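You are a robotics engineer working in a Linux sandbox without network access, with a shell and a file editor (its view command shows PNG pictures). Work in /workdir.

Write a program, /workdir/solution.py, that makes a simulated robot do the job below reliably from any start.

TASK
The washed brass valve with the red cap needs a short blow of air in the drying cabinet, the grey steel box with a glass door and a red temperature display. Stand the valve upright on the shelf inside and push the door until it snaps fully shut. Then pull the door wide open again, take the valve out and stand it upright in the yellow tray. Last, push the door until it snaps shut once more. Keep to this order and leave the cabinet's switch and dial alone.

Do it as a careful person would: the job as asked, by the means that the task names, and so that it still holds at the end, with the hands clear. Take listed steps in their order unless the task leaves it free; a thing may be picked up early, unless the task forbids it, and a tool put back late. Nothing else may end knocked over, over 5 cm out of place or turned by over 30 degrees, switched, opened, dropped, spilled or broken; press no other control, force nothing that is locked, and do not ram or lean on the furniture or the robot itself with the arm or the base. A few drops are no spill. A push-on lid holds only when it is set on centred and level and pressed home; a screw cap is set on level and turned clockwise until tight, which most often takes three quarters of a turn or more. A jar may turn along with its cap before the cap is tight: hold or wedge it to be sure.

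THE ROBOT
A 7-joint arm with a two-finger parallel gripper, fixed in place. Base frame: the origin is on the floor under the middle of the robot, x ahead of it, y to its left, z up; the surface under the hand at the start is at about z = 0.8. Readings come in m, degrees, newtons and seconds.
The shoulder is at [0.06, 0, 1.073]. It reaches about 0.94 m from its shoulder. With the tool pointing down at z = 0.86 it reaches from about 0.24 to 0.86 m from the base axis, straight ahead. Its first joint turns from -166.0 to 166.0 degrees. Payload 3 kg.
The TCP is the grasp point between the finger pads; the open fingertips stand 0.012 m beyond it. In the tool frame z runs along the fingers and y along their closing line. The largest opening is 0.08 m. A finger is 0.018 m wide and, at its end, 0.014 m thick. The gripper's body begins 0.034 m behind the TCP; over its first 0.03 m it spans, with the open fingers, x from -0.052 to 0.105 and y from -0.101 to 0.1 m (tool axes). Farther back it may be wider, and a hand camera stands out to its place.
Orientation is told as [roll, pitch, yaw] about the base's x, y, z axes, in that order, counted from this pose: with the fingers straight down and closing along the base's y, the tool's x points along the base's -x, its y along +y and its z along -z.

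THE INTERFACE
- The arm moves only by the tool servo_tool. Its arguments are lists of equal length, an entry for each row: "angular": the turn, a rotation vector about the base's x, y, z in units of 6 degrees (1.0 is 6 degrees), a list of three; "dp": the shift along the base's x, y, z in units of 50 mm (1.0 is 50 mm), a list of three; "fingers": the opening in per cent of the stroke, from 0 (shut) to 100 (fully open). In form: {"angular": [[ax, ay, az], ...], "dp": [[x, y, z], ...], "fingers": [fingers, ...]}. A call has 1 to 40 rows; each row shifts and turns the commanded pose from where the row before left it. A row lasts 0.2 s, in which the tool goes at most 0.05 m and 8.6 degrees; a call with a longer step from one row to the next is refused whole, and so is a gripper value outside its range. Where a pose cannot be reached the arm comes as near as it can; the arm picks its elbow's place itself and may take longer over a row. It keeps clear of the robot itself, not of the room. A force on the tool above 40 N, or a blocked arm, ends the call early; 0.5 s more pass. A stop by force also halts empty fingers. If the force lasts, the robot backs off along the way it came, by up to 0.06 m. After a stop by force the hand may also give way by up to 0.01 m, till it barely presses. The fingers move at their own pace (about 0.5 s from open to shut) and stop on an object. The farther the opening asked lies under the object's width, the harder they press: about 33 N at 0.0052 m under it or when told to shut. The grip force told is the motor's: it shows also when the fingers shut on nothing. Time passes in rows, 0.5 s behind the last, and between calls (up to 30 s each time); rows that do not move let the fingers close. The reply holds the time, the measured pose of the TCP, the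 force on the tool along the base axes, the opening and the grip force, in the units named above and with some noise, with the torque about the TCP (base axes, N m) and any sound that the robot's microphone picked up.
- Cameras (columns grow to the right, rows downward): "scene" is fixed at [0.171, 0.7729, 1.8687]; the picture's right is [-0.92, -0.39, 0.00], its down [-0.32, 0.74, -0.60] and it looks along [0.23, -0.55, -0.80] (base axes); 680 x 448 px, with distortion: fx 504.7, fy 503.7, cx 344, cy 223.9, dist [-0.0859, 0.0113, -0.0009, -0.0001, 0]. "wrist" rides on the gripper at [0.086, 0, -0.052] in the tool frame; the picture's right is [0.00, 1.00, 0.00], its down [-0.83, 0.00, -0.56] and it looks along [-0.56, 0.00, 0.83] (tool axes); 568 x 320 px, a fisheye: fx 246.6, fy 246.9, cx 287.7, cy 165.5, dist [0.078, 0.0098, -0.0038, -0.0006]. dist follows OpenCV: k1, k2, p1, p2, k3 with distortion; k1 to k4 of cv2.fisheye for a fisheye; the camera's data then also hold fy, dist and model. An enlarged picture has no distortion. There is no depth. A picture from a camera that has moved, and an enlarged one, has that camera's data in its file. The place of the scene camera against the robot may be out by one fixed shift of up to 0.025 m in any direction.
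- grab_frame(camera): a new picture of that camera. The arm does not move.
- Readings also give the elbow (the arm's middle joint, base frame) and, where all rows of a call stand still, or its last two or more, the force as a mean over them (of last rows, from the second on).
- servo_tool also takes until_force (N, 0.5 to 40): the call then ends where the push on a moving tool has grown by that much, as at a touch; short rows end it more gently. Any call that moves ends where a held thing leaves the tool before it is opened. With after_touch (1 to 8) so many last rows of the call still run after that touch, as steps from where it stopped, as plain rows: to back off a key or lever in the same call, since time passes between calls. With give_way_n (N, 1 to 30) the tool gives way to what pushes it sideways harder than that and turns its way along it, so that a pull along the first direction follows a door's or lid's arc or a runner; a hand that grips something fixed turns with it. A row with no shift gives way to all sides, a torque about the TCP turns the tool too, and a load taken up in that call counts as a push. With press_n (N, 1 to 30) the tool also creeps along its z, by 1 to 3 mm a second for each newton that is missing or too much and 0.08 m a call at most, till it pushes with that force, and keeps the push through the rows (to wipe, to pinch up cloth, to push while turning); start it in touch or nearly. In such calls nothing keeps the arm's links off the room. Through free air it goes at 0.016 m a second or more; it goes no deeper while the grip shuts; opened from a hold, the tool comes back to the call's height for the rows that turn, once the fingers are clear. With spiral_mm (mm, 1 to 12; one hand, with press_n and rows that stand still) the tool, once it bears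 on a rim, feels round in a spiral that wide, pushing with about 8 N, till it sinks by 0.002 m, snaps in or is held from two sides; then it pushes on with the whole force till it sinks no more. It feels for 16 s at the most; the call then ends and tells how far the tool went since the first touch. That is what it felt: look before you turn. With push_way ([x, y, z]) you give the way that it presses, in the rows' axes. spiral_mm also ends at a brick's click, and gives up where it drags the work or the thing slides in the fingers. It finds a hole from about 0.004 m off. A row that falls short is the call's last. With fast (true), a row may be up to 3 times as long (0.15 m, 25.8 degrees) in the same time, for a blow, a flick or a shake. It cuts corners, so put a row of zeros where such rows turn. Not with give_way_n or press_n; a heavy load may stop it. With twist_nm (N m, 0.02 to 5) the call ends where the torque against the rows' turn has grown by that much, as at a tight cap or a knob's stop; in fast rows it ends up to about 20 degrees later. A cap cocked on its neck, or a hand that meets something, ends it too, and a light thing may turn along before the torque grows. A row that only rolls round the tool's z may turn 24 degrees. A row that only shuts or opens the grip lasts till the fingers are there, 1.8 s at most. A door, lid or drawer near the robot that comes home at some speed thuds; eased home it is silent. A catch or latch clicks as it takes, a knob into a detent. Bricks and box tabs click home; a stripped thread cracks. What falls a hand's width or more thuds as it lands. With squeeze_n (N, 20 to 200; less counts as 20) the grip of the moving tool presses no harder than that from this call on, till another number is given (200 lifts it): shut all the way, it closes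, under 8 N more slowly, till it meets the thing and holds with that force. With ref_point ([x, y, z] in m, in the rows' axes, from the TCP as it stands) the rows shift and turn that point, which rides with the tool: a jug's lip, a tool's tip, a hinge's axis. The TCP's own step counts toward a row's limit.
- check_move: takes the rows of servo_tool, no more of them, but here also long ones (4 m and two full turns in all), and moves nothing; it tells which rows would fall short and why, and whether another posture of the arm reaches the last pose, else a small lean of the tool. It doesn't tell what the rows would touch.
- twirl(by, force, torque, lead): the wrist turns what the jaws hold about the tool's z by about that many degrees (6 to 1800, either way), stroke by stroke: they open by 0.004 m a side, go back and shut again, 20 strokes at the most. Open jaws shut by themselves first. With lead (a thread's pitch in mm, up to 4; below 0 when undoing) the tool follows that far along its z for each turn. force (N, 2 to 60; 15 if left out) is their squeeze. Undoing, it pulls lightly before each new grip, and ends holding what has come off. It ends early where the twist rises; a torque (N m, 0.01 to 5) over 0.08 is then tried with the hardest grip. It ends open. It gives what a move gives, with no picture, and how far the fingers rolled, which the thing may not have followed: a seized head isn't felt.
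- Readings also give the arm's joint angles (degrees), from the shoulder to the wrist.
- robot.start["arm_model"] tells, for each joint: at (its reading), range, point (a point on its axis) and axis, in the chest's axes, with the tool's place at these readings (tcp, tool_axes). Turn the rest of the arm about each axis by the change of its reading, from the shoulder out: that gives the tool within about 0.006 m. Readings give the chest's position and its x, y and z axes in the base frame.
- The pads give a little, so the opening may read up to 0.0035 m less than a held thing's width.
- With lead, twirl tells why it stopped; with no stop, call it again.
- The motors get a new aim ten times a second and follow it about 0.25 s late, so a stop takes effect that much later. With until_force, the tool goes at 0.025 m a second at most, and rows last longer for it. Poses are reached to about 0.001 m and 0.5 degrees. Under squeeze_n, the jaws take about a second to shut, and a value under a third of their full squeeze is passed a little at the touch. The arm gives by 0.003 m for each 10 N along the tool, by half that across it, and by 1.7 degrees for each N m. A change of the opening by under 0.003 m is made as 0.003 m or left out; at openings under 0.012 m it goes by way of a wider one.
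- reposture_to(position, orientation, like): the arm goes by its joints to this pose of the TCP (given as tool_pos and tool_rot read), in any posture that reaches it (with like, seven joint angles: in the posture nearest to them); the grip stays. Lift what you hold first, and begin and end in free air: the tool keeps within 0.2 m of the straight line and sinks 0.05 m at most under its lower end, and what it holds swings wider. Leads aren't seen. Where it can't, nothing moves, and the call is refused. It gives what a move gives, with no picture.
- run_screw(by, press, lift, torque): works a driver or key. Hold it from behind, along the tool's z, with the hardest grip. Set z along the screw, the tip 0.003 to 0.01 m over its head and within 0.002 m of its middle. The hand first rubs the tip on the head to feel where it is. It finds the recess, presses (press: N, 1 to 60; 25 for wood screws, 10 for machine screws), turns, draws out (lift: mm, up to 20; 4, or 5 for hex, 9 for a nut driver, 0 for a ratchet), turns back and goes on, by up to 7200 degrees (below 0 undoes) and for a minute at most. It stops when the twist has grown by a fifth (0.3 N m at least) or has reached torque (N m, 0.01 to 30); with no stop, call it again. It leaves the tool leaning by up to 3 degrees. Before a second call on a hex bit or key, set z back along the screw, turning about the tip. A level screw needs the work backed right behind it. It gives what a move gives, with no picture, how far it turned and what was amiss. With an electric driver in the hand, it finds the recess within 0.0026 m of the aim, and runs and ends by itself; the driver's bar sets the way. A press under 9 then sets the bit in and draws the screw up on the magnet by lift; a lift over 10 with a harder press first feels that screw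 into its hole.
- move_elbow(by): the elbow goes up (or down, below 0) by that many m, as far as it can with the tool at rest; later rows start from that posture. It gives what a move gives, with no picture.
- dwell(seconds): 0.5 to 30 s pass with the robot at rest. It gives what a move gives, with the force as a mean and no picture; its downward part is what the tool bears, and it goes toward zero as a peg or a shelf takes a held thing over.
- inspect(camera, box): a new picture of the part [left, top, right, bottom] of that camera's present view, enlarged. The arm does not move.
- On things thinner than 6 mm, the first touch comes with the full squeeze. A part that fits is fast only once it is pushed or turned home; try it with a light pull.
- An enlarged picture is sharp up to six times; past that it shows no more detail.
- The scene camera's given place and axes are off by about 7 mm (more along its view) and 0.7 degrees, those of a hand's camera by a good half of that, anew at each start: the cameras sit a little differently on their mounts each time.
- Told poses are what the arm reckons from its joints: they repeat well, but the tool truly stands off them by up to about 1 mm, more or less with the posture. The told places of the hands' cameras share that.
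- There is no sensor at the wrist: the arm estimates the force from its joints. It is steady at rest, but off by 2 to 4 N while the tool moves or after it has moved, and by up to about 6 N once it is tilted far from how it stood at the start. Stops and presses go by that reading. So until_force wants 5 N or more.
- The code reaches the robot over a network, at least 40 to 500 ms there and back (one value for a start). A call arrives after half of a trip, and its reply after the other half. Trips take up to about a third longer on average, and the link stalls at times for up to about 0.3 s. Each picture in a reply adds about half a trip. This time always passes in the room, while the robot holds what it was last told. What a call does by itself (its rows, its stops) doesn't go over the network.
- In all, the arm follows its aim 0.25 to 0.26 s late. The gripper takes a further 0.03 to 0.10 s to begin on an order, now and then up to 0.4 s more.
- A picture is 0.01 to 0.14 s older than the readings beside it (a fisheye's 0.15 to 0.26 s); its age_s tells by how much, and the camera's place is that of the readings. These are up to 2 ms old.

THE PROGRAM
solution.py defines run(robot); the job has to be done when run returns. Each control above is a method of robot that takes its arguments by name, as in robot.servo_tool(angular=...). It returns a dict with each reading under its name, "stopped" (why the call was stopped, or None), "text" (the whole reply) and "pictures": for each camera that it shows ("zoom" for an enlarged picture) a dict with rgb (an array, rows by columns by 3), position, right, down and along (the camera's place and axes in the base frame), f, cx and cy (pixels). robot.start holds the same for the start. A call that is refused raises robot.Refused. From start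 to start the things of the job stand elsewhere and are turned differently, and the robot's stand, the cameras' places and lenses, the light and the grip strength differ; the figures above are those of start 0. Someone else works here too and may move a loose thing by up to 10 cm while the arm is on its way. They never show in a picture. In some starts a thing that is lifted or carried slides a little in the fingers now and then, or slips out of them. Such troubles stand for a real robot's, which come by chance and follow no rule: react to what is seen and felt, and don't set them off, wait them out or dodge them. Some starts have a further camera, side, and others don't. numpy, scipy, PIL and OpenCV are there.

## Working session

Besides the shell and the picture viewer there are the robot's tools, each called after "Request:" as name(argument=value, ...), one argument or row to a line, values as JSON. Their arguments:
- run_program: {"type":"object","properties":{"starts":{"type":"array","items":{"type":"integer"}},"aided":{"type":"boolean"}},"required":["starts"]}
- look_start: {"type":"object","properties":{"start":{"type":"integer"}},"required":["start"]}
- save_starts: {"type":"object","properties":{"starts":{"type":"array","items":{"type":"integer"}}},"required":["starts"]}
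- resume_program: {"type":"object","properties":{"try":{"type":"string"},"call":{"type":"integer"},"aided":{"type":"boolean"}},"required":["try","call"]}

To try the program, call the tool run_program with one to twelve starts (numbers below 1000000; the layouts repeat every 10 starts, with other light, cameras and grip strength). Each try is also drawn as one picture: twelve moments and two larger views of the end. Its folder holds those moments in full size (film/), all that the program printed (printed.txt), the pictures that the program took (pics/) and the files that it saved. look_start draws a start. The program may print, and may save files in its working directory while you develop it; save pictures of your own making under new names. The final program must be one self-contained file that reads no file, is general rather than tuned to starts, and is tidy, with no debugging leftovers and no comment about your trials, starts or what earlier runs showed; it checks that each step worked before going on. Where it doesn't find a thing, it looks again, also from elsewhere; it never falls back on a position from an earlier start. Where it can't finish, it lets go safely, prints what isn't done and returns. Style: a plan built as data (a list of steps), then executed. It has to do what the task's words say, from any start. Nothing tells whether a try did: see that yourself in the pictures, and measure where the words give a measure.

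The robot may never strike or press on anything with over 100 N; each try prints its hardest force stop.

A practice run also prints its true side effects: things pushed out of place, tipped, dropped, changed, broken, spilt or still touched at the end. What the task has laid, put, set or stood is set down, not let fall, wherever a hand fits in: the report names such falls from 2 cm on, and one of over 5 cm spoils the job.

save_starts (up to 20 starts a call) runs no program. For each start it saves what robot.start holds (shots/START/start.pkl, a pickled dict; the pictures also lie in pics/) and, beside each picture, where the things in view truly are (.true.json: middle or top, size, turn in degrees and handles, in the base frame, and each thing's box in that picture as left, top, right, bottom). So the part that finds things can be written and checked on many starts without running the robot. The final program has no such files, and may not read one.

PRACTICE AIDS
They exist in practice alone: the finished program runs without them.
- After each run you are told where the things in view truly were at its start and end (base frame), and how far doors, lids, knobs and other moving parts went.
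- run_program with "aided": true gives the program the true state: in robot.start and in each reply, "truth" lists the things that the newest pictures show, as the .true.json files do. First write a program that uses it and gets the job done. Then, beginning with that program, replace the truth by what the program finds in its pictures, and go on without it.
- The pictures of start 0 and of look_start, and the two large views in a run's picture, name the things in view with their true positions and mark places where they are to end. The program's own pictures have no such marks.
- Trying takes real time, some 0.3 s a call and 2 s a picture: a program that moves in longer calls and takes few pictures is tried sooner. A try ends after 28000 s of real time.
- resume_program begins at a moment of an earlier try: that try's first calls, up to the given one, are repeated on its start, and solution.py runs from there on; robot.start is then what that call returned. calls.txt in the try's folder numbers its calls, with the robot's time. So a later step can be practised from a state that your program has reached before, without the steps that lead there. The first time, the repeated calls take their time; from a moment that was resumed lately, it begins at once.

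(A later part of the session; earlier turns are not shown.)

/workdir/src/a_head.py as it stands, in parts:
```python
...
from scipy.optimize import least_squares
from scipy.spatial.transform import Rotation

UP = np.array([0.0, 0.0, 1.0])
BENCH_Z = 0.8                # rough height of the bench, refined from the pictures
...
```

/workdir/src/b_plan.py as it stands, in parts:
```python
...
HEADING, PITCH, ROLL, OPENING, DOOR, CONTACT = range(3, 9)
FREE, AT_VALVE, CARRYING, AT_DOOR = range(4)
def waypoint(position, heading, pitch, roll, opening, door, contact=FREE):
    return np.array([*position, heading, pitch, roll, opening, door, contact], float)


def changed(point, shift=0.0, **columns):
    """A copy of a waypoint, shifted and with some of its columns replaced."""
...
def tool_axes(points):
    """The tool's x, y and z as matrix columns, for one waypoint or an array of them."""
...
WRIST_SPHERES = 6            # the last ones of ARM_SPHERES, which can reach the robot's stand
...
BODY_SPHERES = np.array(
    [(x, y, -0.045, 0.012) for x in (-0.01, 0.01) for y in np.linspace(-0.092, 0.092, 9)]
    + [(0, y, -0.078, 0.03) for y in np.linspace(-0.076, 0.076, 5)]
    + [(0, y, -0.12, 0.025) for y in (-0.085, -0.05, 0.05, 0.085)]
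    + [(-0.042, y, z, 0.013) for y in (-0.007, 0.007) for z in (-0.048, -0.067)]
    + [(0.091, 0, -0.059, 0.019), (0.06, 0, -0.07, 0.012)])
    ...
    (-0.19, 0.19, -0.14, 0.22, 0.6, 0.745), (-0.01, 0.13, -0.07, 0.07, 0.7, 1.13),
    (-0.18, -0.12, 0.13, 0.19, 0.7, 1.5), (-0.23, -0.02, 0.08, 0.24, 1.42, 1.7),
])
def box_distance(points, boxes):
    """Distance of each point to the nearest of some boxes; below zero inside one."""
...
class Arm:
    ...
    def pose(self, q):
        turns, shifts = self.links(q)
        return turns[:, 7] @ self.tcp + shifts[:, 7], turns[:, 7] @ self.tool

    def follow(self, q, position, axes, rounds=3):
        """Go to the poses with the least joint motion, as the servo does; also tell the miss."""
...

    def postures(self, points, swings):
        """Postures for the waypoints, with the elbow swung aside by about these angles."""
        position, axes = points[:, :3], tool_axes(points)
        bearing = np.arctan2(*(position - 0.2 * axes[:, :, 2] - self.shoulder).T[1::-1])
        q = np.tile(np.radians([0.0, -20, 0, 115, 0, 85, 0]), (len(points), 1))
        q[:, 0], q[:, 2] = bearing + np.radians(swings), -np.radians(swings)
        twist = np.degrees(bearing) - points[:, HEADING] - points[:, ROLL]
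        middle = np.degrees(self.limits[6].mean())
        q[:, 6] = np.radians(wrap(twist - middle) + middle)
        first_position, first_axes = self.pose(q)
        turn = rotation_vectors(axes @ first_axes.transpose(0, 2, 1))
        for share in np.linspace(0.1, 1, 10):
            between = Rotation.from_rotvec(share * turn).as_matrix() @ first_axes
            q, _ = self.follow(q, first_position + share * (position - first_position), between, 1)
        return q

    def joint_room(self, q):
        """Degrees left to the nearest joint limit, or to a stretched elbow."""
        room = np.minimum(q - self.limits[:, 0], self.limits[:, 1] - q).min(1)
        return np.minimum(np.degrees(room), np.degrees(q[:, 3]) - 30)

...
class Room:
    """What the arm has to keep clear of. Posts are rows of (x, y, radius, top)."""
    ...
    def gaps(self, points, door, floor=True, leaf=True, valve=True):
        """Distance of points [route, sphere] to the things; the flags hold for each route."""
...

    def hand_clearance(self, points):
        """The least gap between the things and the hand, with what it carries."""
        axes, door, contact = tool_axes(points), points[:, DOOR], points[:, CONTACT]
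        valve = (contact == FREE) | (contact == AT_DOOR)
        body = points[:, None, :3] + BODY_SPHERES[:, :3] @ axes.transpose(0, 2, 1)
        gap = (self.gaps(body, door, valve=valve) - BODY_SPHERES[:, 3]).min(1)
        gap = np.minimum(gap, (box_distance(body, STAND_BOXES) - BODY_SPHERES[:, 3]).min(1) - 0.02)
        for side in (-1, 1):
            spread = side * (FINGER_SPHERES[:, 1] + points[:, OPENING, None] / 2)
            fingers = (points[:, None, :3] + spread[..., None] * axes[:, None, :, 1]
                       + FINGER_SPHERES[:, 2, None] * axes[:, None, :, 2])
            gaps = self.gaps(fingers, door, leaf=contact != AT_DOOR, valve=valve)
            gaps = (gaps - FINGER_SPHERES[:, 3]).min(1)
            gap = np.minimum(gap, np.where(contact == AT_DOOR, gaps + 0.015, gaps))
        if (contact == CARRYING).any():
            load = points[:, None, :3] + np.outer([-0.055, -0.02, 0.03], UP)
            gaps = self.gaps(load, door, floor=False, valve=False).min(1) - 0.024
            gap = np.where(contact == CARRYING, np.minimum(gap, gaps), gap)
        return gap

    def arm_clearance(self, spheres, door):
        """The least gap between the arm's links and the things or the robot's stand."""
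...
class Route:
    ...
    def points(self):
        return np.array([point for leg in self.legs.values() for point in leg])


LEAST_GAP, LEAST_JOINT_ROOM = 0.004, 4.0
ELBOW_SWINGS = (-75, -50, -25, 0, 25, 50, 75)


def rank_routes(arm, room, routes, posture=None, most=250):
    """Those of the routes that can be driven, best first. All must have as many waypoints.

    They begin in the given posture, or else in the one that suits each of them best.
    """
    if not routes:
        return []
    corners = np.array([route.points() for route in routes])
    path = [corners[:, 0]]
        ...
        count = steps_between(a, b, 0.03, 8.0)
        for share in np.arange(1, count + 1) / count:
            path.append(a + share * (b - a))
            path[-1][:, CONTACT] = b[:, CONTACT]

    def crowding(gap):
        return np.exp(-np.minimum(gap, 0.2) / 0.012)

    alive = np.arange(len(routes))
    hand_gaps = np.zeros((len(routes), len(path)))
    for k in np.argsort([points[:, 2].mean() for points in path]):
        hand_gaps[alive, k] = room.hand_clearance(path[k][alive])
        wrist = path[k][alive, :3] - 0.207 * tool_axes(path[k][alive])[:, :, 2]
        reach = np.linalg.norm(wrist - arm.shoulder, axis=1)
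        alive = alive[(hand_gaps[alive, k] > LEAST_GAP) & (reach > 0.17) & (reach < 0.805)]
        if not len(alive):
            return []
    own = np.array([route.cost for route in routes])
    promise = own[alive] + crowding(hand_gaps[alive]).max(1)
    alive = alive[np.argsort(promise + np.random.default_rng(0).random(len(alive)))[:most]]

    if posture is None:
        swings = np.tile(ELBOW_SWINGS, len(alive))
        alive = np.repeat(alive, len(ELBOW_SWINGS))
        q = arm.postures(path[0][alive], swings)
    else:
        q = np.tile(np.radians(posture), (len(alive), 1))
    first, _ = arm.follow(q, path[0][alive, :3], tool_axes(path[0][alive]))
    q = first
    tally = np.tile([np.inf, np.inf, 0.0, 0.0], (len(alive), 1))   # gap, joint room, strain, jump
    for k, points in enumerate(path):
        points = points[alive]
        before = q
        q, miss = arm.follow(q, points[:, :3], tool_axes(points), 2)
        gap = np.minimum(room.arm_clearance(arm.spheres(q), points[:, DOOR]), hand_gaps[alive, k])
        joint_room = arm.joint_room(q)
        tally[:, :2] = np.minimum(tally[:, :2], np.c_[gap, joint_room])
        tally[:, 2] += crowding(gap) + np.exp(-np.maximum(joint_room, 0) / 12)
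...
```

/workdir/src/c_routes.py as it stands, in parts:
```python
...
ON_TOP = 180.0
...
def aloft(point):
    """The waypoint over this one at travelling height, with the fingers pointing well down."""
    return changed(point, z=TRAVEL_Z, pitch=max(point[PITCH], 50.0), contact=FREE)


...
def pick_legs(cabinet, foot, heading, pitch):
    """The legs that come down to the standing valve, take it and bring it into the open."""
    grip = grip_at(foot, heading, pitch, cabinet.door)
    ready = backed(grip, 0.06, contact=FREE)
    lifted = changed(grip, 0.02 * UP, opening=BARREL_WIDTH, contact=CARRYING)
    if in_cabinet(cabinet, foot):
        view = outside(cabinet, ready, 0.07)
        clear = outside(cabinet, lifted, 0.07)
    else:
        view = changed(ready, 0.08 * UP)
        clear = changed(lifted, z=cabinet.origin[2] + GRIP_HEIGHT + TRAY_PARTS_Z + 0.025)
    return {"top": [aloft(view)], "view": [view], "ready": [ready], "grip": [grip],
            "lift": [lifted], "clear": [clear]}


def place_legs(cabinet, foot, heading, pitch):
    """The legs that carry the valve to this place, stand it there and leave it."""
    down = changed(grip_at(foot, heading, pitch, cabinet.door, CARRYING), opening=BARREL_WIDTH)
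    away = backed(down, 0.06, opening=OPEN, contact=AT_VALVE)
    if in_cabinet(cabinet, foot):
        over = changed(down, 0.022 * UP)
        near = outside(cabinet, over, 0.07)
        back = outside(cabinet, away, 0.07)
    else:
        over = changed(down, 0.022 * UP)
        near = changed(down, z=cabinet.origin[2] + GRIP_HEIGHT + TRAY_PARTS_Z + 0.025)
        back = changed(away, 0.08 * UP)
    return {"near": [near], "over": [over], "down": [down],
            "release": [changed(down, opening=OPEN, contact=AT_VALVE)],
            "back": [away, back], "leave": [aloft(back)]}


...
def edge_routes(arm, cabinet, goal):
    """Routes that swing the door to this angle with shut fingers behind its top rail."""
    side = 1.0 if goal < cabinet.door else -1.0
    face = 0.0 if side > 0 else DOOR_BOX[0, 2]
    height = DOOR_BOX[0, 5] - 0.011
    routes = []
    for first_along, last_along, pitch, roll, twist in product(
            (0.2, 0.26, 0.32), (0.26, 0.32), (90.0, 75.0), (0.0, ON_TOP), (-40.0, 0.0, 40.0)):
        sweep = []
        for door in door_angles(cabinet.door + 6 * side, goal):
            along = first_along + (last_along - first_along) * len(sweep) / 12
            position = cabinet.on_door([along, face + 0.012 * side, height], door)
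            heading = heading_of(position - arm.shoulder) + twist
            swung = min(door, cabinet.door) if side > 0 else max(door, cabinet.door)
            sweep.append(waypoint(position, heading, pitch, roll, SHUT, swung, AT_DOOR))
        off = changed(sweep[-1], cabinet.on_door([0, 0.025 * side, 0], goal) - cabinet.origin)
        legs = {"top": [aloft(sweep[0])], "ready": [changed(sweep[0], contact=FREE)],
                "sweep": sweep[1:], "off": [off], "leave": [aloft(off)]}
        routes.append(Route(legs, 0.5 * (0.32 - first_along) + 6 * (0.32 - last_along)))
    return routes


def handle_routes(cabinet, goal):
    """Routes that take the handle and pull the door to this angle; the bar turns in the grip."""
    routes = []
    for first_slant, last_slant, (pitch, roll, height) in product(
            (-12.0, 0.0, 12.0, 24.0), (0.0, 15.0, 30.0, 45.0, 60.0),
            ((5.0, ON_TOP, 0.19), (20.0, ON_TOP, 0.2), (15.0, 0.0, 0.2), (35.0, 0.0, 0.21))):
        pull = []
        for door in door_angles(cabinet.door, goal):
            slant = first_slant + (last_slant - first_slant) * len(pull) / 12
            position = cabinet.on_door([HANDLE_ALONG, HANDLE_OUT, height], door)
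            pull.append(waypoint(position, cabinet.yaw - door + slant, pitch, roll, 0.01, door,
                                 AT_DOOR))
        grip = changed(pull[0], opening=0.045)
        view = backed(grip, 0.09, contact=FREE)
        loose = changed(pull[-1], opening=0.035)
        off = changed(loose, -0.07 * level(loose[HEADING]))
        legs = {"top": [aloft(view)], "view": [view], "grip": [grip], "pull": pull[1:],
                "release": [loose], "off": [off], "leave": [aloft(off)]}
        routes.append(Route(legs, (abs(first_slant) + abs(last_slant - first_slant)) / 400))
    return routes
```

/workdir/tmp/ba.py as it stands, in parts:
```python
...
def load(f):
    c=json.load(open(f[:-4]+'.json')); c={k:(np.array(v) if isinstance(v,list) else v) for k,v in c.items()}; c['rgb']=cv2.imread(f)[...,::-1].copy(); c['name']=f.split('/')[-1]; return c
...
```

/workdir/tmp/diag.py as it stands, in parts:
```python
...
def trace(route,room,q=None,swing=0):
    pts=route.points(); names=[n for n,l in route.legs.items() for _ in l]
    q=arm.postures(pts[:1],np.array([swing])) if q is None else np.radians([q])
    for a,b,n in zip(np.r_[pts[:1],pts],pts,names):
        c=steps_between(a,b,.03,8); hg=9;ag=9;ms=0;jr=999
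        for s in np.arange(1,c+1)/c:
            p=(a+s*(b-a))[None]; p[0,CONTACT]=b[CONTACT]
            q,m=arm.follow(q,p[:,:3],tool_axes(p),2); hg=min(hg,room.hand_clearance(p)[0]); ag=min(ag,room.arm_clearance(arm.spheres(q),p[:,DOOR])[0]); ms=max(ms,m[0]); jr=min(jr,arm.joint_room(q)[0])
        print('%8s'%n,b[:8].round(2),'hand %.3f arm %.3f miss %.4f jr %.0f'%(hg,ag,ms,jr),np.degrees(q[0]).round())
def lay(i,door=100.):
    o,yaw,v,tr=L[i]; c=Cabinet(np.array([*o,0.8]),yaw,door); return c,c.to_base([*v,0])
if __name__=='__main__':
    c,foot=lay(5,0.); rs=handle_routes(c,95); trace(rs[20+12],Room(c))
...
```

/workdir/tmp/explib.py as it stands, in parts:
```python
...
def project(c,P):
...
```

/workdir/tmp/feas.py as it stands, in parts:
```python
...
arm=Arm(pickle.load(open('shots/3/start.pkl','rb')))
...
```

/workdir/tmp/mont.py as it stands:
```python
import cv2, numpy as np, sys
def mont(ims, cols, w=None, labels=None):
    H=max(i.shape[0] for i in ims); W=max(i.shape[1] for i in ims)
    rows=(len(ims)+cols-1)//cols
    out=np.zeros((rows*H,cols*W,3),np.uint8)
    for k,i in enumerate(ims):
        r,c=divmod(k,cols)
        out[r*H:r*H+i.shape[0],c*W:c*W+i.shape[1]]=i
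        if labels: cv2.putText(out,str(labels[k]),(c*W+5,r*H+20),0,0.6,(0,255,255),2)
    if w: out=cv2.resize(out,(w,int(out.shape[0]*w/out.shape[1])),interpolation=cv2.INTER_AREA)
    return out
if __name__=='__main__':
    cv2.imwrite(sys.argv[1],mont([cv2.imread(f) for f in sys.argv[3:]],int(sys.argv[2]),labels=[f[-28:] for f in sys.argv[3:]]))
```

```bash
cd /workdir && python3 - <<'E'
import re
s=open('src/b_plan.py').read()
a=s.index('    def postures(self'); b=s.index('    def joint_room')
s=s[:a]+'''    def postures(self, points, rng):
        """A posture for each waypoint, found from a random guess with the elbow up."""
        position, axes = points[:, :3], tool_axes(points)
        bearing = np.arctan2(*(position - 0.2 * axes[:, :, 2] - self.shoulder).T[1::-1])
        swing = np.radians(rng.uniform(-85, 85, len(points)))
        q = np.radians(rng.uniform([0, -50, 0, 90, -140, 20, 0], [0, 20, 0, 140, 140, 110, 0],
                                   (len(points), 7)))
        q[:, 0], q[:, 2] = bearing + swing, -swing
        middle = self.limits.mean(1)
        for _ in range(4):
            twist = self.pose(q)[1].transpose(0, 2, 1) @ axes
            q[:, 6] += np.arctan2(twist[:, 1, 0] - twist[:, 0, 1], twist[:, 0, 0] + twist[:, 1, 1])
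            q, miss = self.follow(q, position, axes, 4)
            q = (q - middle + np.pi) % (2 * np.pi) + middle - np.pi
        return q, miss

'''+s[b:]
a=s.index('    if posture is None:'); b=s.index('    tally = np.tile')
s=s[:a]+'''    if posture is None:
        alive = np.repeat(alive, tries // len(alive))
        q, _ = arm.postures(path[0][alive], rng)
    else:
        q = np.tile(np.radians(posture), (len(alive), 1))
    first, _ = arm.follow(q, path[0][alive, :3], tool_axes(path[0][alive]))
    q = first
'''+s[b:]
s=s.replace("posture=None, most=250","posture=None, most=250, tries=4000").replace("np.random.default_rng(0).random","rng.random").replace("    alive = np.arange(len(routes))","    rng = np.random.default_rng(0)\n    alive = np.arange(len(routes))").replace("ELBOW_SWINGS = (-75, -50, -25, 0, 25, 50, 75)\n","")
open('src/b_plan.py','w').write(s)
s=open('src/c_routes.py').read()
s=s.replace('"top": [aloft(view)], ','').replace(', "leave": [aloft(back)]','').replace(', "leave": [aloft(off)]','').replace('"top": [aloft(sweep[0])], ','"over": [changed(sweep[0], 0.05 * UP, contact=FREE)], ').replace('"sweep": sweep[1:], "off": [off]','"sweep": sweep[1:], "off": [off, changed(off, 0.06 * UP)]')
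open('src/c_routes.py','w').write(s)
E
python3 tmp/feas.py | sed 's/np.float64//g; s/array//g'
```

```text
0
   in 187 0.9s cost 0.81 gap 0.024 jr 18 (([67.027, 15.   ]), (12.0)) [ 24.  14. -18. 132.  72.  89.  32.]
   push 752 0.8s cost 0.78 gap 0.017 jr 33 (([71.152, 90.   ,  0.   ]), (0.32), (0.32)) [108. -23. -27. 121. -10.  79.   9.]
   pull 0 0.7s NONE
   out 69 0.8s cost 1.21 gap 0.013 jr 17 (([12., 15.]), (-16.64387270852822), ([ 0.963, -0.027])) [ 40.  15.  -6. 127. 145.  42.  23.]
1
   in 468 0.9s cost 0.40 gap 0.030 jr 32 (([-38.521,  15.   ]), (0.0)) [ 64.  12. -40. 138. -63.  80. -34.]
   push 1751 1.2s cost 0.72 gap 0.017 jr 42 (([22.718, 90.   ,  0.   ]), (0.32), (0.32)) [ 66.  24. -56.  79.  19.  87. -11.]
   pull 224 0.7s cost 1.24 gap 0.023 jr 13 (([-12.,   5., 180.]), (60.0)) [ -54.  -14.   51.  161. -119.   60.  -19.]
   out 434 1.4s cost 0.92 gap 0.030 jr 12 (([ 0., 15.]), (-61.50502588067117), ([ 0.169, -0.452])) [  72.   47.  -81.  131. -123.   17.    1.]
2
   in 53 0.8s cost 0.92 gap 0.017 jr 21 (([108.38,  27.  ]), (12.0)) [ 78.  41. -64. 107.  66. 119.  22.]
   push 173 0.6s cost 0.78 gap 0.017 jr 37 (([42.195, 90.   ,  0.   ]), (0.32), (0.32)) [ -8.  38. 114. 109. -34.  88.  67.]
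   pull 1 0.7s cost 1.63 gap 0.021 jr 8 (([-12.,  20., 180.]), (15.0)) [ -57.   60.   92.  141. -152.   44.  -79.]
   out 309 0.8s cost 0.89 gap 0.014 jr 20 (([12., 27.]), (5.751817278840463), ([0.687, 0.062])) [-67. -31. 112. 126. 143.  33.  55.]
3
   in 675 1.2s cost 0.35 gap 0.030 jr 36 (([-43.642,  15.   ]), (0.0)) [ 67.  18. -51. 135. -60.  75. -37.]
   push 2676 1.4s cost 0.73 gap 0.017 jr 34 (([14.432, 90.   ,  0.   ]), (0.32), (0.32)) [16. 26. -0. 64.  0. 90. -0.]
   pull 561 0.8s cost 0.87 gap 0.023 jr 25 (([-12.,   5., 180.]), (60.0)) [-110.  -39.   95.  142. -125.   35.   -0.]
   out 804 1.4s cost 0.43 gap 0.030 jr 37 (([ 0., 15.]), (-95.15033597252011), ([ 0.343, -0.336])) [  43.   37.  -60.  117. -127.   24.  -10.]
4
   in 779 1.1s cost 0.31 gap 0.030 jr 41 (([-31.402,  15.   ]), (0.0)) [ 74.  24. -50. 129. -59.  71. -41.]
   push 2048 1.3s cost 0.75 gap 0.017 jr 33 (([-15.519,  90.   , 180.   ]), (0.32), (0.32)) [  40.   28.  -22.   63.   10.   91. -145.]
   pull 445 0.8s cost 1.06 gap 0.023 jr 17 (([  0.,   5., 180.]), (60.0)) [ -81.  -41.   80.  157. -131.   36.    7.]
   out 538 1.6s cost 0.62 gap 0.026 jr 27 (([ 0., 15.]), (-99.99690653892864), ([ 0.267, -0.293])) [  28.   15.  -27.  130. -117.   48.  -29.]
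5
   in 304 0.8s cost 0.60 gap 0.023 jr 33 (([-74.745,  27.   ]), (-12.0)) [-18.  14.  64. 133. -58.  95. -29.]
   push 455 0.7s cost 0.81 gap 0.017 jr 30 (([ 67.175,  90.   , 180.   ]), (0.32), (0.32)) [  -6.   28.   91.   95.  -28.   86. -161.]
   pull 0 0.5s NONE
   out 100 1.1s cost 1.91 gap 0.007 jr 12 (([12., 27.]), (-58.60842598880816), ([ 0.528, -0.446])) [ 106.  -27.  -81.  148. -142.   40.  -50.]
6
   in 173 0.9s cost 0.79 gap 0.024 jr 18 (([56.584, 15.   ]), (12.0)) [ 10.  16. -13. 129.  72.  89.  33.]
   push 752 0.8s cost 0.78 gap 0.017 jr 33 (([71.152, 90.   ,  0.   ]), (0.32), (0.32)) [108. -23. -27. 121. -10.  79.   9.]
   pull 0 0.7s NONE
   out 338 0.9s cost 0.66 gap 0.024 jr 18 (([12., 15.]), (13.851827464410967), ([ 0.797, -0.016])) [ 37.  15.  -3. 127. 145.  41.  22.]
7
   in 102 1.1s cost 0.89 gap 0.019 jr 21 (([94.06, 27.  ]), (12.0)) [-77. -36. 109. 122.  87. 103.  38.]
   push 173 0.5s cost 0.78 gap 0.017 jr 37 (([42.195, 90.   ,  0.   ]), (0.32), (0.32)) [ -8.  38. 114. 109. -34.  88.  67.]
   pull 1 0.6s cost 1.63 gap 0.021 jr 8 (([-12.,  20., 180.]), (15.0)) [ -57.   60.   92.  141. -152.   44.  -79.]
   out 270 0.8s cost 0.88 gap 0.015 jr 20 (([12., 27.]), (28.684428076092388), ([0.653, 0.143])) [-66. -32. 111. 126. 143.  34.  56.]
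8
   in 182 0.9s cost 0.56 gap 0.023 jr 32 (([-48.445,  27.   ]), (-12.0)) [ 18.   3.  40. 140. -96.  53. -43.]
   push 173 0.6s cost 0.78 gap 0.017 jr 37 (([42.195, 90.   ,  0.   ]), (0.32), (0.32)) [ -8.  38. 114. 109. -34.  88.  67.]
   pull 1 0.6s cost 1.63 gap 0.021 jr 8 (([-12.,  20., 180.]), (15.0)) [ -57.   60.   92.  141. -152.   44.  -79.]
   out 149 0.9s cost 1.07 gap 0.013 jr 19 (([12., 27.]), (-18.009847344828092), ([ 0.944, -0.047])) [112.  29. -66. 125. 143.  32.  53.]
9
   in 6 0.6s cost 1.18 gap 0.023 jr 9 (([-0.464, 27.   ]), (0.0)) [ 142.  -57.  -72.  165. -112.  105.  -48.]
   push 455 0.6s cost 0.81 gap 0.017 jr 30 (([ 67.175,  90.   , 180.   ]), (0.32), (0.32)) [  -6.   28.   91.   95.  -28.   86. -161.]
   pull 0 0.4s NONE
   out 345 1.1s cost 1.15 gap 0.026 jr 11 (([ 0., 15.]), (-109.44143542989978), ([ 0.411, -0.407])) [  68.    2.  -30.  146. -131.   51.  -24.]
```

```bash
cd /workdir && python3 - <<'E'
s=open('src/b_plan.py').read()
s=s.replace('''    def hand_clearance(self, points):
        """The least gap between the things and the hand, with what it carries."""
        axes, door, contact = tool_axes(points), points[:, DOOR], points[:, CONTACT]
''','''    def hand_clearance(self, points, axes):
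        """The least gap between the things and the hand, with what it carries."""
        door, contact = points[:, DOOR], points[:, CONTACT]
''')
s=s.replace("hand_gaps[alive, k] = room.hand_clearance(path[k][alive])\n        wrist = path[k][alive, :3] - 0.207 * tool_axes(path[k][alive])[:, :, 2]",
"points = path[k][alive]\n        axes = tool_axes(points)\n        hand_gaps[alive, k] = room.hand_clearance(points, axes)\n        wrist = points[:, :3] - 0.207 * axes[:, :, 2]")
s+='''def joint_path(arm, room, first, last, opening):
    """Postures that lead from one to the other well clear of everything, or None."""
    ends = np.radians([first, last])
    door = room.cabinet.door if room.cabinet else 0.0

    def clearance(q):
        position, axes = arm.pose(q)
        points = np.tile(waypoint(UP, 0, 0, 0, opening, door), (len(q), 1))
        points[:, :3] = position
        spheres = arm.spheres(q)
        hand = position[:, None] + BODY_SPHERES[:, :3] @ axes.transpose(0, 2, 1)
        hand = np.concatenate([hand, position[:, None]], 1)
        own = np.linalg.norm(hand[:, :, None] - spheres[:, None, :-WRIST_SPHERES], axis=-1)
        return np.min([room.hand_clearance(points, axes),
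                       room.arm_clearance(spheres, points[:, DOOR]), own.min((1, 2)) - 0.06,
                       hand[..., 2].min(1) - BENCH_Z - 0.15, position[:, 0] + 0.1], axis=0)

    at_ends = clearance(ends) - 0.004

    def free(q):
        apart = np.abs(q[:, None] - ends).max(2)
        return clearance(q) > np.minimum((at_ends + 0.06 * apart).min(1), 0.05)

    rng = np.random.default_rng(1)
    for spread in (0.5, 0.8, 1.1):
        nodes = ends[0] + rng.uniform(-0.2, 1.2, (600, 1)).clip(0, 1) * (ends[1] - ends[0])
        nodes += rng.normal(0, spread, nodes.shape) * rng.uniform(0.3, 1, (600, 1))
        nodes = nodes[arm.joint_room(nodes) > 8]
        nodes = np.r_[ends, nodes[free(nodes)][:200]]
        weights = [1.5, 2, 1.2, 1.2, 0.7, 0.7, 0.4]
        lengths = np.linalg.norm((nodes[:, None] - nodes) * weights, axis=2) + 0.1
        checked = set()
        for _ in range(500):
            before = dijkstra(lengths, indices=1, return_predecessors=True)[1]
            if before[0] < 0:
                break
            chain = [0]
            while chain[-1] != 1:
                chain.append(before[chain[-1]])
            for a, b in zip(chain, chain[1:]):
                if (a, b) not in checked:
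                    count = int(np.abs(nodes[a] - nodes[b]).max() / 0.04) + 2
                    if not free(np.linspace(nodes[a], nodes[b], count)).all():
                        lengths[a, b] = lengths[b, a] = 0
                        break
                    checked.add((a, b))
            else:
                return np.degrees(nodes[chain])
    return None


'''
open('src/b_plan.py','w').write(s)
s=open('src/a_head.py').read()
s=s.replace("from scipy.spatial.transform","from scipy.sparse.csgraph import dijkstra\nfrom scipy.spatial.transform")
open('src/a_head.py','w').write(s)
s=open('src/c_routes.py').read()
s=s.replace("((5.0, ON_TOP, 0.19), (20.0, ON_TOP, 0.2), (15.0, 0.0, 0.2), (35.0, 0.0, 0.21))","((20.0, ON_TOP, 0.2), (25.0, 0.0, 0.2), (40.0, 0.0, 0.21), (52.0, 0.0, 0.212), (62.0, 0.0, 0.213))")
open('src/c_routes.py','w').write(s)
E
sed -i 's/room.hand_clearance(p)/room.hand_clearance(p,tool_axes(p))/' tmp/diag.py; python3 tmp/feas.py | sed 's/np.float64//g; s/array//g' | grep pull
```

```text
   pull 0 0.8s NONE
   pull 82 0.7s cost 1.38 gap 0.019 jr 14 (([-12.,  20., 180.]), (45.0)) [  24.  -25.  -35.  160. -115.   58.  -46.]
   pull 0 0.7s NONE
   pull 673 1.0s cost 1.08 gap 0.018 jr 25 (([-12.,  20., 180.]), (60.0)) [ -37.   -5.   17.  142. -120.   40.  -38.]
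   pull 233 0.8s cost 1.22 gap 0.018 jr 19 (([-12.,  20., 180.]), (60.0)) [  36.  -19.  -39.  155. -109.   62.  -45.]
   pull 0 0.5s NONE
   pull 0 0.8s NONE
   pull 0 0.7s NONE
   pull 0 0.7s NONE
   pull 0 0.5s NONE
```

```bash
cd /workdir && cat > tmp/d2.py <<'E'
exec(open('tmp/diag.py').read().split("if __name__=='__main__'")[0].replace("arm.postures(pts[:1],np.array([swing]))","np.radians([[30,-10,0,130,0,60,0.]])"))
c,foot=lay(5,0.); rs=handle_routes(c,95)
for k in (25+15+2,25+15+4):
    q,m=arm.follow(np.radians([[30,-10,0,130,0,60,0.]]),rs[k].points()[:1,:3],tool_axes(rs[k].points()[:1]),20)
    trace(rs[k],Room(c),np.degrees(q[0]))
E
python3 tmp/d2.py
```

```text
    view [ 0.48  0.1   1.07  0.   40.    0.    0.04  0.  ] hand 0.060 arm -0.014 miss 0.0000 jr 5 [-16. -35.  23. 169. -43.  -9.  54.]
    grip [ 0.54  0.1   1.01  0.   40.    0.    0.04  0.  ] hand 0.012 arm -0.023 miss 0.0002 jr 8 [-64. -26.  71. 160. -28. -25.  48.]
    pull [ 0.5   0.11  1.01 -4.17 40.    0.    0.01  7.92] hand 0.012 arm -0.013 miss 0.0000 jr 7 [-48. -33.  61. 167. -27. -21.  55.]
    pull [ 0.45  0.13  1.01 -8.33 40.    0.    0.01 15.83] hand 0.012 arm -0.030 miss 0.0000 jr 1 [-32. -41.  54. 173. -25. -13.  62.]
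    pull [  0.41   0.15   1.01 -12.5   40.     0.     0.01  23.75] hand 0.011 arm -0.088 miss 0.0000 jr -3 [-15. -48.  50. 177. -21.   0.  69.]
    pull [  0.37   0.17   1.01 -16.67  40.     0.     0.01  31.67] hand 0.011 arm -0.075 miss 0.0000 jr -3 [ -1. -53.  51. 177. -16.  15.  76.]
    pull [  0.34   0.2    1.01 -20.83  40.     0.     0.01  39.58] hand 0.011 arm -0.052 miss 0.0000 jr -2 [  7. -55.  55. 174. -11.  28.  83.]
    pull [  0.31   0.24   1.01 -25.    40.     0.     0.01  47.5 ] hand 0.010 arm -0.070 miss 0.0000 jr 3 [ 10. -54.  61. 168.  -7.  39.  90.]
    pull [  0.28   0.28   1.01 -29.17  40.     0.     0.01  55.42] hand 0.010 arm -0.078 miss 0.0000 jr 10 [  8. -51.  68. 160.  -5.  48.  96.]
    pull [  0.26   0.32   1.01 -33.33  40.     0.     0.01  63.33] hand 0.010 arm -0.079 miss 0.0000 jr 18 [  2. -48.  75. 151.  -4.  56. 101.]
    pull [  0.25   0.37   1.01 -37.5   40.     0.     0.01  71.25] hand 0.009 arm -0.064 miss 0.0000 jr 14 [ -6. -46.  83. 140.  -2.  63. 105.]
    pull [  0.24   0.41   1.01 -41.67  40.     0.     0.01  79.17] hand 0.009 arm -0.076 miss 0.0000 jr 11 [-17. -46.  91. 129.  -1.  70. 108.]
    pull [  0.24   0.46   1.01 -45.83  40.     0.     0.01  87.08] hand 0.009 arm -0.085 miss 0.0000 jr 9 [-28. -48.  99. 116.   2.  77. 110.]
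    pull [  0.25   0.51   1.01 -50.    40.     0.     0.01  95.  ] hand 0.009 arm -0.047 miss 0.0000 jr 8 [-39. -52. 105. 102.   5.  85. 111.]
 release [  0.25   0.51   1.01 -50.    40.     0.     0.04  95.  ] hand 0.009 arm -0.047 miss 0.0000 jr 8 [-39. -52. 105. 102.   5.  85. 111.]
     off [  0.2    0.56   1.01 -50.    40.     0.     0.04  95.  ] hand 0.029 arm -0.046 miss 0.0000 jr 5 [-45. -56. 110.  87.   7.  94. 114.]
    view [ 0.5   0.1   1.09  0.   62.    0.    0.04  0.  ] hand 0.054 arm -0.016 miss 0.0000 jr 20 [ 16. -29.  -2. 154. -15.  29.  25.]
    grip [ 0.54  0.1   1.01  0.   62.    0.    0.04  0.  ] hand 0.007 arm -0.024 miss 0.0000 jr 20 [ 11. -12.  -0. 152. -21.  14.  30.]
    pull [ 0.5   0.11  1.01 -4.17 62.    0.    0.01  7.92] hand 0.007 arm -0.025 miss 0.0000 jr 15 [  9. -20.   4. 159. -25.  16.  40.]
    pull [ 0.45  0.13  1.01 -8.33 62.    0.    0.01 15.83] hand 0.007 arm -0.035 miss 0.0000 jr 10 [  9. -28.   9. 164. -24.  20.  48.]
    pull [  0.41   0.15   1.01 -12.5   62.     0.     0.01  23.75] hand 0.007 arm -0.022 miss 0.0000 jr 6 [ 13. -35.  14. 168. -21.  25.  56.]
    pull [  0.37   0.17   1.01 -16.67  62.     0.     0.01  31.67] hand 0.007 arm -0.009 miss 0.0000 jr 4 [ 17. -40.  20. 170. -17.  32.  64.]
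    pull [  0.34   0.2    1.01 -20.83  62.     0.     0.01  39.58] hand 0.007 arm -0.016 miss 0.0000 jr 5 [ 21. -42.  26. 169. -12.  38.  73.]
    pull [  0.31   0.24   1.01 -25.    62.     0.     0.01  47.5 ] hand 0.007 arm -0.022 miss 0.0000 jr 7 [ 24. -41.  33. 165.  -9.  44.  83.]
    pull [  0.28   0.28   1.01 -29.17  62.     0.     0.01  55.42] hand 0.006 arm -0.028 miss 0.0000 jr 12 [ 24. -37.  40. 159.  -7.  49.  92.]
    pull [  0.26   0.32   1.01 -33.33  62.     0.     0.01  63.33] hand 0.006 arm -0.036 miss 0.0000 jr 18 [ 21. -31.  47. 152.  -7.  54. 100.]
    pull [  0.25   0.37   1.01 -37.5   62.     0.     0.01  71.25] hand 0.006 arm -0.040 miss 0.0000 jr 9 [ 15. -24.  56. 144.  -9.  58. 110.]
    pull [  0.24   0.41   1.01 -41.67  62.     0.     0.01  79.17] hand 0.006 arm -0.029 miss 0.0001 jr -3 [  6. -13.  67. 134. -15.  64. 122.]
    pull [  0.24   0.46   1.01 -45.83  62.     0.     0.01  87.08] hand 0.006 arm -0.028 miss 0.0010 jr -25 [  3.  16.  78. 121. -38.  79. 144.]
    pull [  0.25   0.51   1.01 -50.    62.     0.     0.01  95.  ] hand 0.006 arm 0.035 miss 0.0002 jr -31 [ 18.  27.  67. 109. -43.  87. 150.]
 release [  0.25   0.51   1.01 -50.    62.     0.     0.04  95.  ] hand 0.006 arm 0.035 miss 0.0000 jr -31 [ 18.  27.  67. 109. -43.  87. 150.]
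     off [  0.2    0.56   1.01 -50.    62.     0.     0.04  95.  ] hand 0.021 arm 0.049 miss 0.0000 jr -36 [ 32.  35.  62.  97. -45.  94. 155.]
```

```bash
cd /workdir && cat > tmp/d3.py <<'E'
exec(open('tmp/diag.py').read().split("if __name__=='__main__'")[0])
c,foot=lay(5,0.); room=Room(c)
for q,d in (([11,-12,0,152,-21,14,30],0),([21,-31,47,152,-7,54,100],63)):
    sp=arm.spheres(np.radians([q])); r=ARM_SPHERES[:,4]
    print(np.c_[sp[0],room.gaps(sp,np.array([d]))[0]-r,box_distance(sp,STAND_BOXES[2:])[0]-r,box_distance(sp,STAND_BOXES[:2])[0]-r])
E
python3 tmp/d3.py; cat > tmp/m5.py <<'E'
import sys; sys.path.insert(0,'tmp')
from m2 import *
def L(s,n): return load(f'shots/{s}/pics/000_{n}.png')
ims=[]
for s,n in((5,'scene'),(8,'scene'),(12,'scene'),(19,'scene'),(5,'side'),(2,'side')):
    c=L(s,n); im=c['rgb'][...,::-1].copy()
    for b in ((-0.18,-0.12,0.13,0.19,0.74,1.42),(-0.23,-0.02,0.08,0.24,1.42,1.7)):
        import itertools
        V=np.array(list(itertools.product(b[:2],b[2:4],b[4:]))); uv=project(c,V)
        for i,j in itertools.combinations(range(8),2):
            if bin(i^j).count('1')==1 and np.abs(uv[[i,j]]).max()<1500: cv2.line(im,tuple(uv[i].astype(int)),tuple(uv[j].astype(int)),(0,255,255))
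    ims.append(im)
cv2.imwrite('tmp/a.png',mont(ims,3,w=1800))
E
python3 tmp/m5.py
```

```text
[[ 0.073 -0.069  1.073  0.308  0.217 -0.061]
 [ 0.047  0.069  1.073  0.326  0.118 -0.061]
 [ 0.036 -0.005  1.191  0.423  0.146  0.001]
 [ 0.023 -0.007  1.249  0.478  0.137  0.059]
 [ 0.009 -0.01   1.318  0.543  0.079  0.128]
 [ 0.063  0.062  1.399  0.519  0.031  0.213]
 [ 0.086 -0.056  1.4    0.509  0.118  0.214]
 [ 0.19   0.025  1.388  0.4    0.159  0.205]
 [ 0.234  0.034  1.334  0.335  0.212  0.169]
 [ 0.243  0.083  1.285  0.319  0.251  0.147]
 [ 0.261  0.115  1.239  0.297  0.298  0.141]
 [ 0.288  0.13   1.199  0.262  0.343  0.147]
 [ 0.343  0.131  1.14   0.166  0.404  0.167]
 [ 0.37   0.079  1.154  0.149  0.417  0.186]
 [ 0.426  0.106  1.233  0.126  0.433  0.265]
 [ 0.447  0.106  1.193  0.092  0.469  0.275]
 [ 0.465  0.106  1.158  0.071  0.504  0.291]
 [ 0.481  0.106  1.127  0.055  0.534  0.306]]
[[ 0.085 -0.065  1.073  0.3    0.223 -0.065]
 [ 0.035  0.065  1.073  0.246  0.108 -0.065]
 [ 0.002 -0.022  1.176  0.331  0.135 -0.014]
 [-0.027 -0.033  1.227  0.365  0.128  0.039]
 [-0.06  -0.046  1.288  0.411  0.123  0.105]
 [-0.118  0.04   1.35   0.432  0.025  0.19 ]
 [-0.019 -0.009  1.396  0.408  0.036  0.21 ]
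 [-0.02   0.122  1.382  0.333 -0.022  0.198]
 [ 0.019  0.163  1.341  0.266  0.029  0.17 ]
 [ 0.006  0.208  1.288  0.252  0.082  0.165]
 [ 0.009  0.247  1.245  0.234  0.105  0.175]
 [ 0.029  0.279  1.21   0.204  0.137  0.188]
 [ 0.082  0.322  1.168  0.132  0.186  0.2  ]
 [ 0.131  0.303  1.195  0.085  0.22   0.187]
 [ 0.166  0.388  1.236  0.119  0.25   0.288]
 [ 0.183  0.377  1.197  0.084  0.281  0.268]
 [ 0.199  0.366  1.161  0.063  0.315  0.259]
 [ 0.212  0.357  1.13   0.048  0.325  0.252]]
```

View /workdir/tmp/a.png

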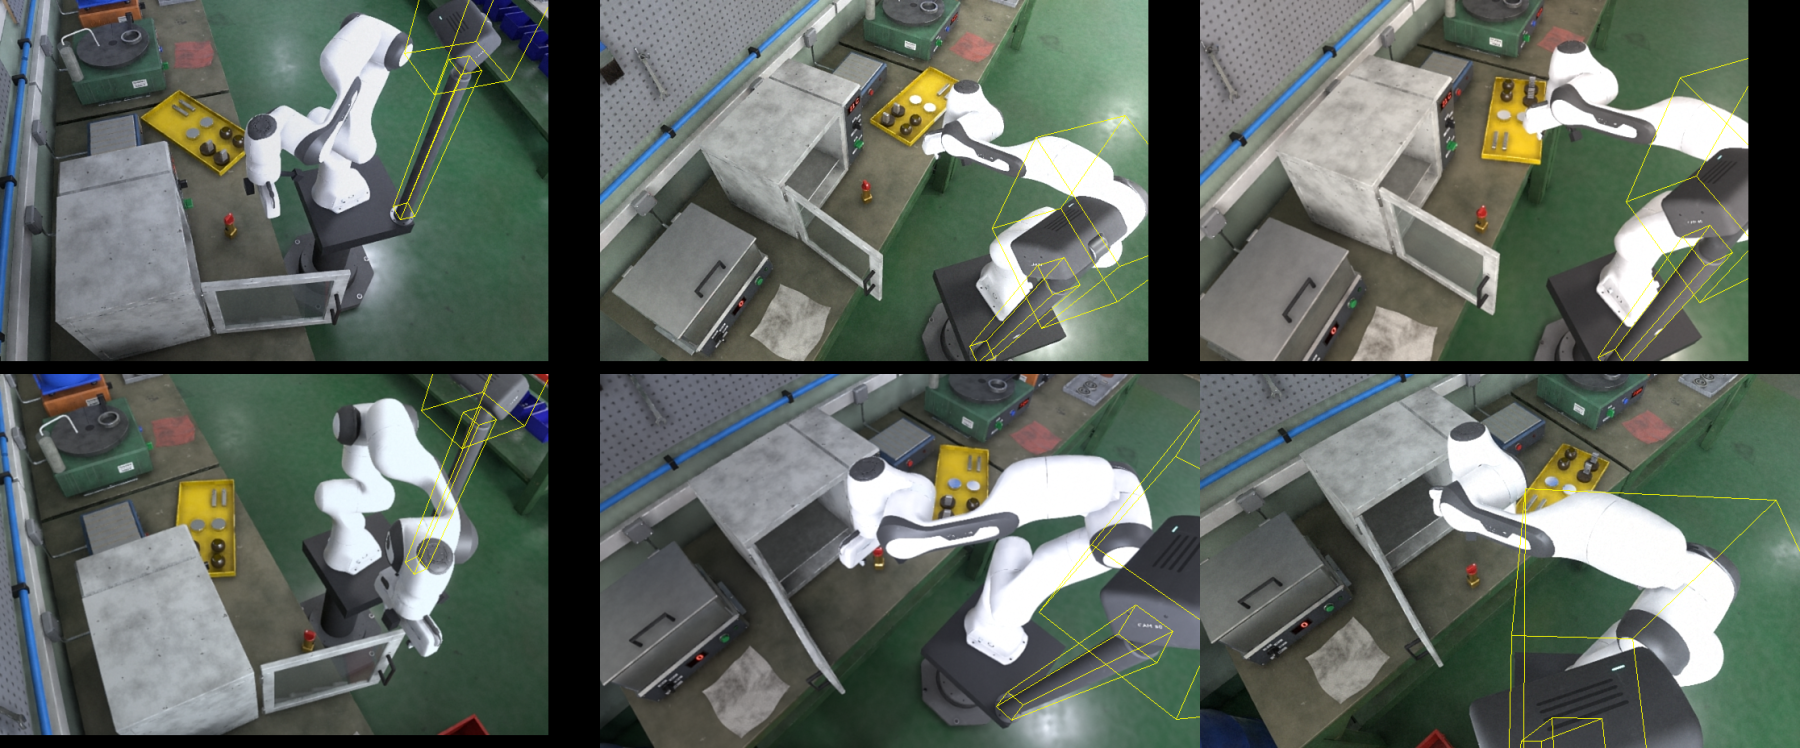

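```bash
cd /workdir && sed -i 's/(-0.18, -0.12, 0.13, 0.19, 0.7, 1.5), (-0.23, -0.02, 0.08, 0.24, 1.42, 1.7)/(-0.18, -0.12, 0.135, 0.195, 0.7, 1.5), (-0.21, -0.08, 0.06, 0.26, 1.46, 1.64)/' src/b_plan.py && python3 tmp/feas.py | sed 's/np.float64//g; s/array//g'
```

```text
0
   in 227 1.0s cost 0.81 gap 0.024 jr 18 (([67.027, 15.   ]), (12.0)) [ 24.  14. -18. 132.  72.  89.  32.]
   push 1932 1.2s cost 0.77 gap 0.017 jr 34 (([71.152, 90.   ,  0.   ]), (0.32), (0.32)) [ 69. -20.   6. 122.   2.  78.  -2.]
   pull 16 0.9s cost 3.15 gap 0.006 jr 7 (([-12.,  62.,   0.]), (45.0)) [ 54.   4. -28. 120.  10.  28. -13.]
   out 69 0.7s cost 1.21 gap 0.013 jr 17 (([12., 15.]), (-16.64387270852822), ([ 0.963, -0.027])) [ 40.  15.  -6. 127. 145.  42.  23.]
1
   in 573 1.0s cost 0.40 gap 0.030 jr 32 (([-38.521,  15.   ]), (0.0)) [ 70.  14. -48. 139. -62.  79. -34.]
   push 2775 1.4s cost 0.72 gap 0.017 jr 42 (([22.718, 90.   ,  0.   ]), (0.32), (0.32)) [ 66.  24. -56.  79.  19.  87. -11.]
   pull 161 0.9s cost 1.38 gap 0.019 jr 14 (([-12.,  20., 180.]), (45.0)) [  21.  -24.  -32.  160. -115.   57.  -45.]
   out 463 1.5s cost 0.92 gap 0.030 jr 12 (([ 0., 15.]), (-61.50502588067117), ([ 0.169, -0.452])) [  72.   47.  -81.  131. -123.   17.    1.]
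2
   in 146 1.0s cost 0.76 gap 0.023 jr 19 (([-41.62,  27.  ]), (-12.0)) [ 58. -10.  10. 155. -93.  52. -40.]
   push 1877 1.2s cost 0.70 gap 0.018 jr 39 (([82.195, 90.   ,  0.   ]), (0.32), (0.32)) [112. -10. -24. 111.  -4.  78.   3.]
   pull 0 0.8s NONE
   out 309 0.9s cost 0.89 gap 0.014 jr 20 (([12., 27.]), (5.751817278840463), ([0.687, 0.062])) [-67. -31. 112. 126. 143.  33.  55.]
3
   in 700 1.2s cost 0.35 gap 0.030 jr 36 (([-43.642,  15.   ]), (0.0)) [ 67.  18. -51. 135. -60.  75. -37.]
   push 2785 1.4s cost 0.73 gap 0.017 jr 34 (([14.432, 90.   ,  0.   ]), (0.32), (0.32)) [16. 26. -0. 64.  0. 90. -0.]
   pull 673 1.0s cost 1.08 gap 0.018 jr 25 (([-12.,  20., 180.]), (60.0)) [ -42.   -5.   22.  142. -120.   39.  -37.]
   out 819 1.4s cost 0.43 gap 0.030 jr 37 (([ 0., 15.]), (-95.15033597252011), ([ 0.343, -0.336])) [  43.   37.  -60.  117. -127.   24.  -10.]
4
   in 779 1.1s cost 0.31 gap 0.030 jr 41 (([-31.402,  15.   ]), (0.0)) [ 74.  24. -50. 129. -59.  71. -41.]
   push 2683 1.3s cost 0.75 gap 0.017 jr 33 (([-15.519,  90.   , 180.   ]), (0.32), (0.32)) [  27.   27.   -4.   63.    2.   90. -141.]
   pull 375 1.0s cost 1.22 gap 0.018 jr 20 (([-12.,  20., 180.]), (60.0)) [ -19.  -15.   15.  154. -104.   47.  -41.]
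   out 580 1.5s cost 0.62 gap 0.026 jr 27 (([ 0., 15.]), (-99.99690653892864), ([ 0.267, -0.293])) [  28.   15.  -27.  130. -117.   48.  -29.]
5
   in 433 0.9s cost 0.58 gap 0.030 jr 25 (([-59.745,  15.   ]), (0.0)) [ 78.   7. -28. 143. -64.  85. -31.]
   push 2207 1.2s cost 0.77 gap 0.017 jr 34 (([67.175, 90.   ,  0.   ]), (0.32), (0.32)) [114.   5. -49.  96.   4.  81.  -3.]
   pull 16 0.6s cost 2.22 gap 0.009 jr 7 (([-12.,  20., 180.]), (30.0)) [  32.  -29.   -8.  166. -120.   43.  -41.]
   out 100 1.1s cost 1.91 gap 0.007 jr 12 (([12., 27.]), (-58.60842598880816), ([ 0.528, -0.446])) [ 106.  -27.  -81.  148. -142.   40.  -50.]
6
   in 227 1.0s cost 0.79 gap 0.024 jr 18 (([56.584, 15.   ]), (12.0)) [ 10.  16. -13. 129.  72.  89.  33.]
   push 1932 1.2s cost 0.77 gap 0.017 jr 34 (([71.152, 90.   ,  0.   ]), (0.32), (0.32)) [ 69. -20.   6. 122.   2.  78.  -2.]
   pull 16 0.8s cost 3.15 gap 0.006 jr 7 (([-12.,  62.,   0.]), (45.0)) [ 54.   4. -28. 120.  10.  28. -13.]
   out 338 0.9s cost 0.66 gap 0.024 jr 18 (([12., 15.]), (13.851827464410967), ([ 0.797, -0.016])) [ 37.  15.  -3. 127. 145.  41.  22.]
7
   in 120 1.1s cost 0.89 gap 0.019 jr 21 (([94.06, 27.  ]), (12.0)) [-77. -36. 109. 122.  87. 103.  38.]
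   push 1877 1.1s cost 0.70 gap 0.018 jr 39 (([82.195, 90.   ,  0.   ]), (0.32), (0.32)) [112. -10. -24. 111.  -4.  78.   3.]
   pull 0 0.7s NONE
   out 270 0.8s cost 0.88 gap 0.015 jr 20 (([12., 27.]), (28.684428076092388), ([0.653, 0.143])) [-66. -32. 111. 126. 143.  34.  56.]
8
   in 203 0.9s cost 0.56 gap 0.023 jr 31 (([-48.445,  27.   ]), (-12.0)) [ 31.   3.  26. 140. -96.  52. -43.]
   push 1877 1.1s cost 0.70 gap 0.018 jr 39 (([82.195, 90.   ,  0.   ]), (0.32), (0.32)) [112. -10. -24. 111.  -4.  78.   3.]
   pull 0 0.8s NONE
   out 149 0.9s cost 1.06 gap 0.013 jr 19 (([12., 27.]), (-18.009847344828092), ([ 0.944, -0.047])) [112.  29. -66. 125. 143.  32.  53.]
9
   in 249 0.8s cost 0.70 gap 0.026 jr 21 (([-15.464,  15.   ]), (0.0)) [ 94.  -1. -16. 152. -80.  79. -29.]
   push 2207 1.2s cost 0.77 gap 0.017 jr 34 (([67.175, 90.   ,  0.   ]), (0.32), (0.32)) [114.   5. -49.  96.   4.  81.  -3.]
   pull 16 0.6s cost 2.22 gap 0.009 jr 7 (([-12.,  20., 180.]), (30.0)) [  32.  -29.   -8.  166. -120.   43.  -41.]
   out 473 1.3s cost 1.02 gap 0.018 jr 16 (([ 0., 27.]), (-70.95533699324977), ([ 0.472, -0.356])) [ -24.   -2.   57.  142. -122.   34.  -35.]
```

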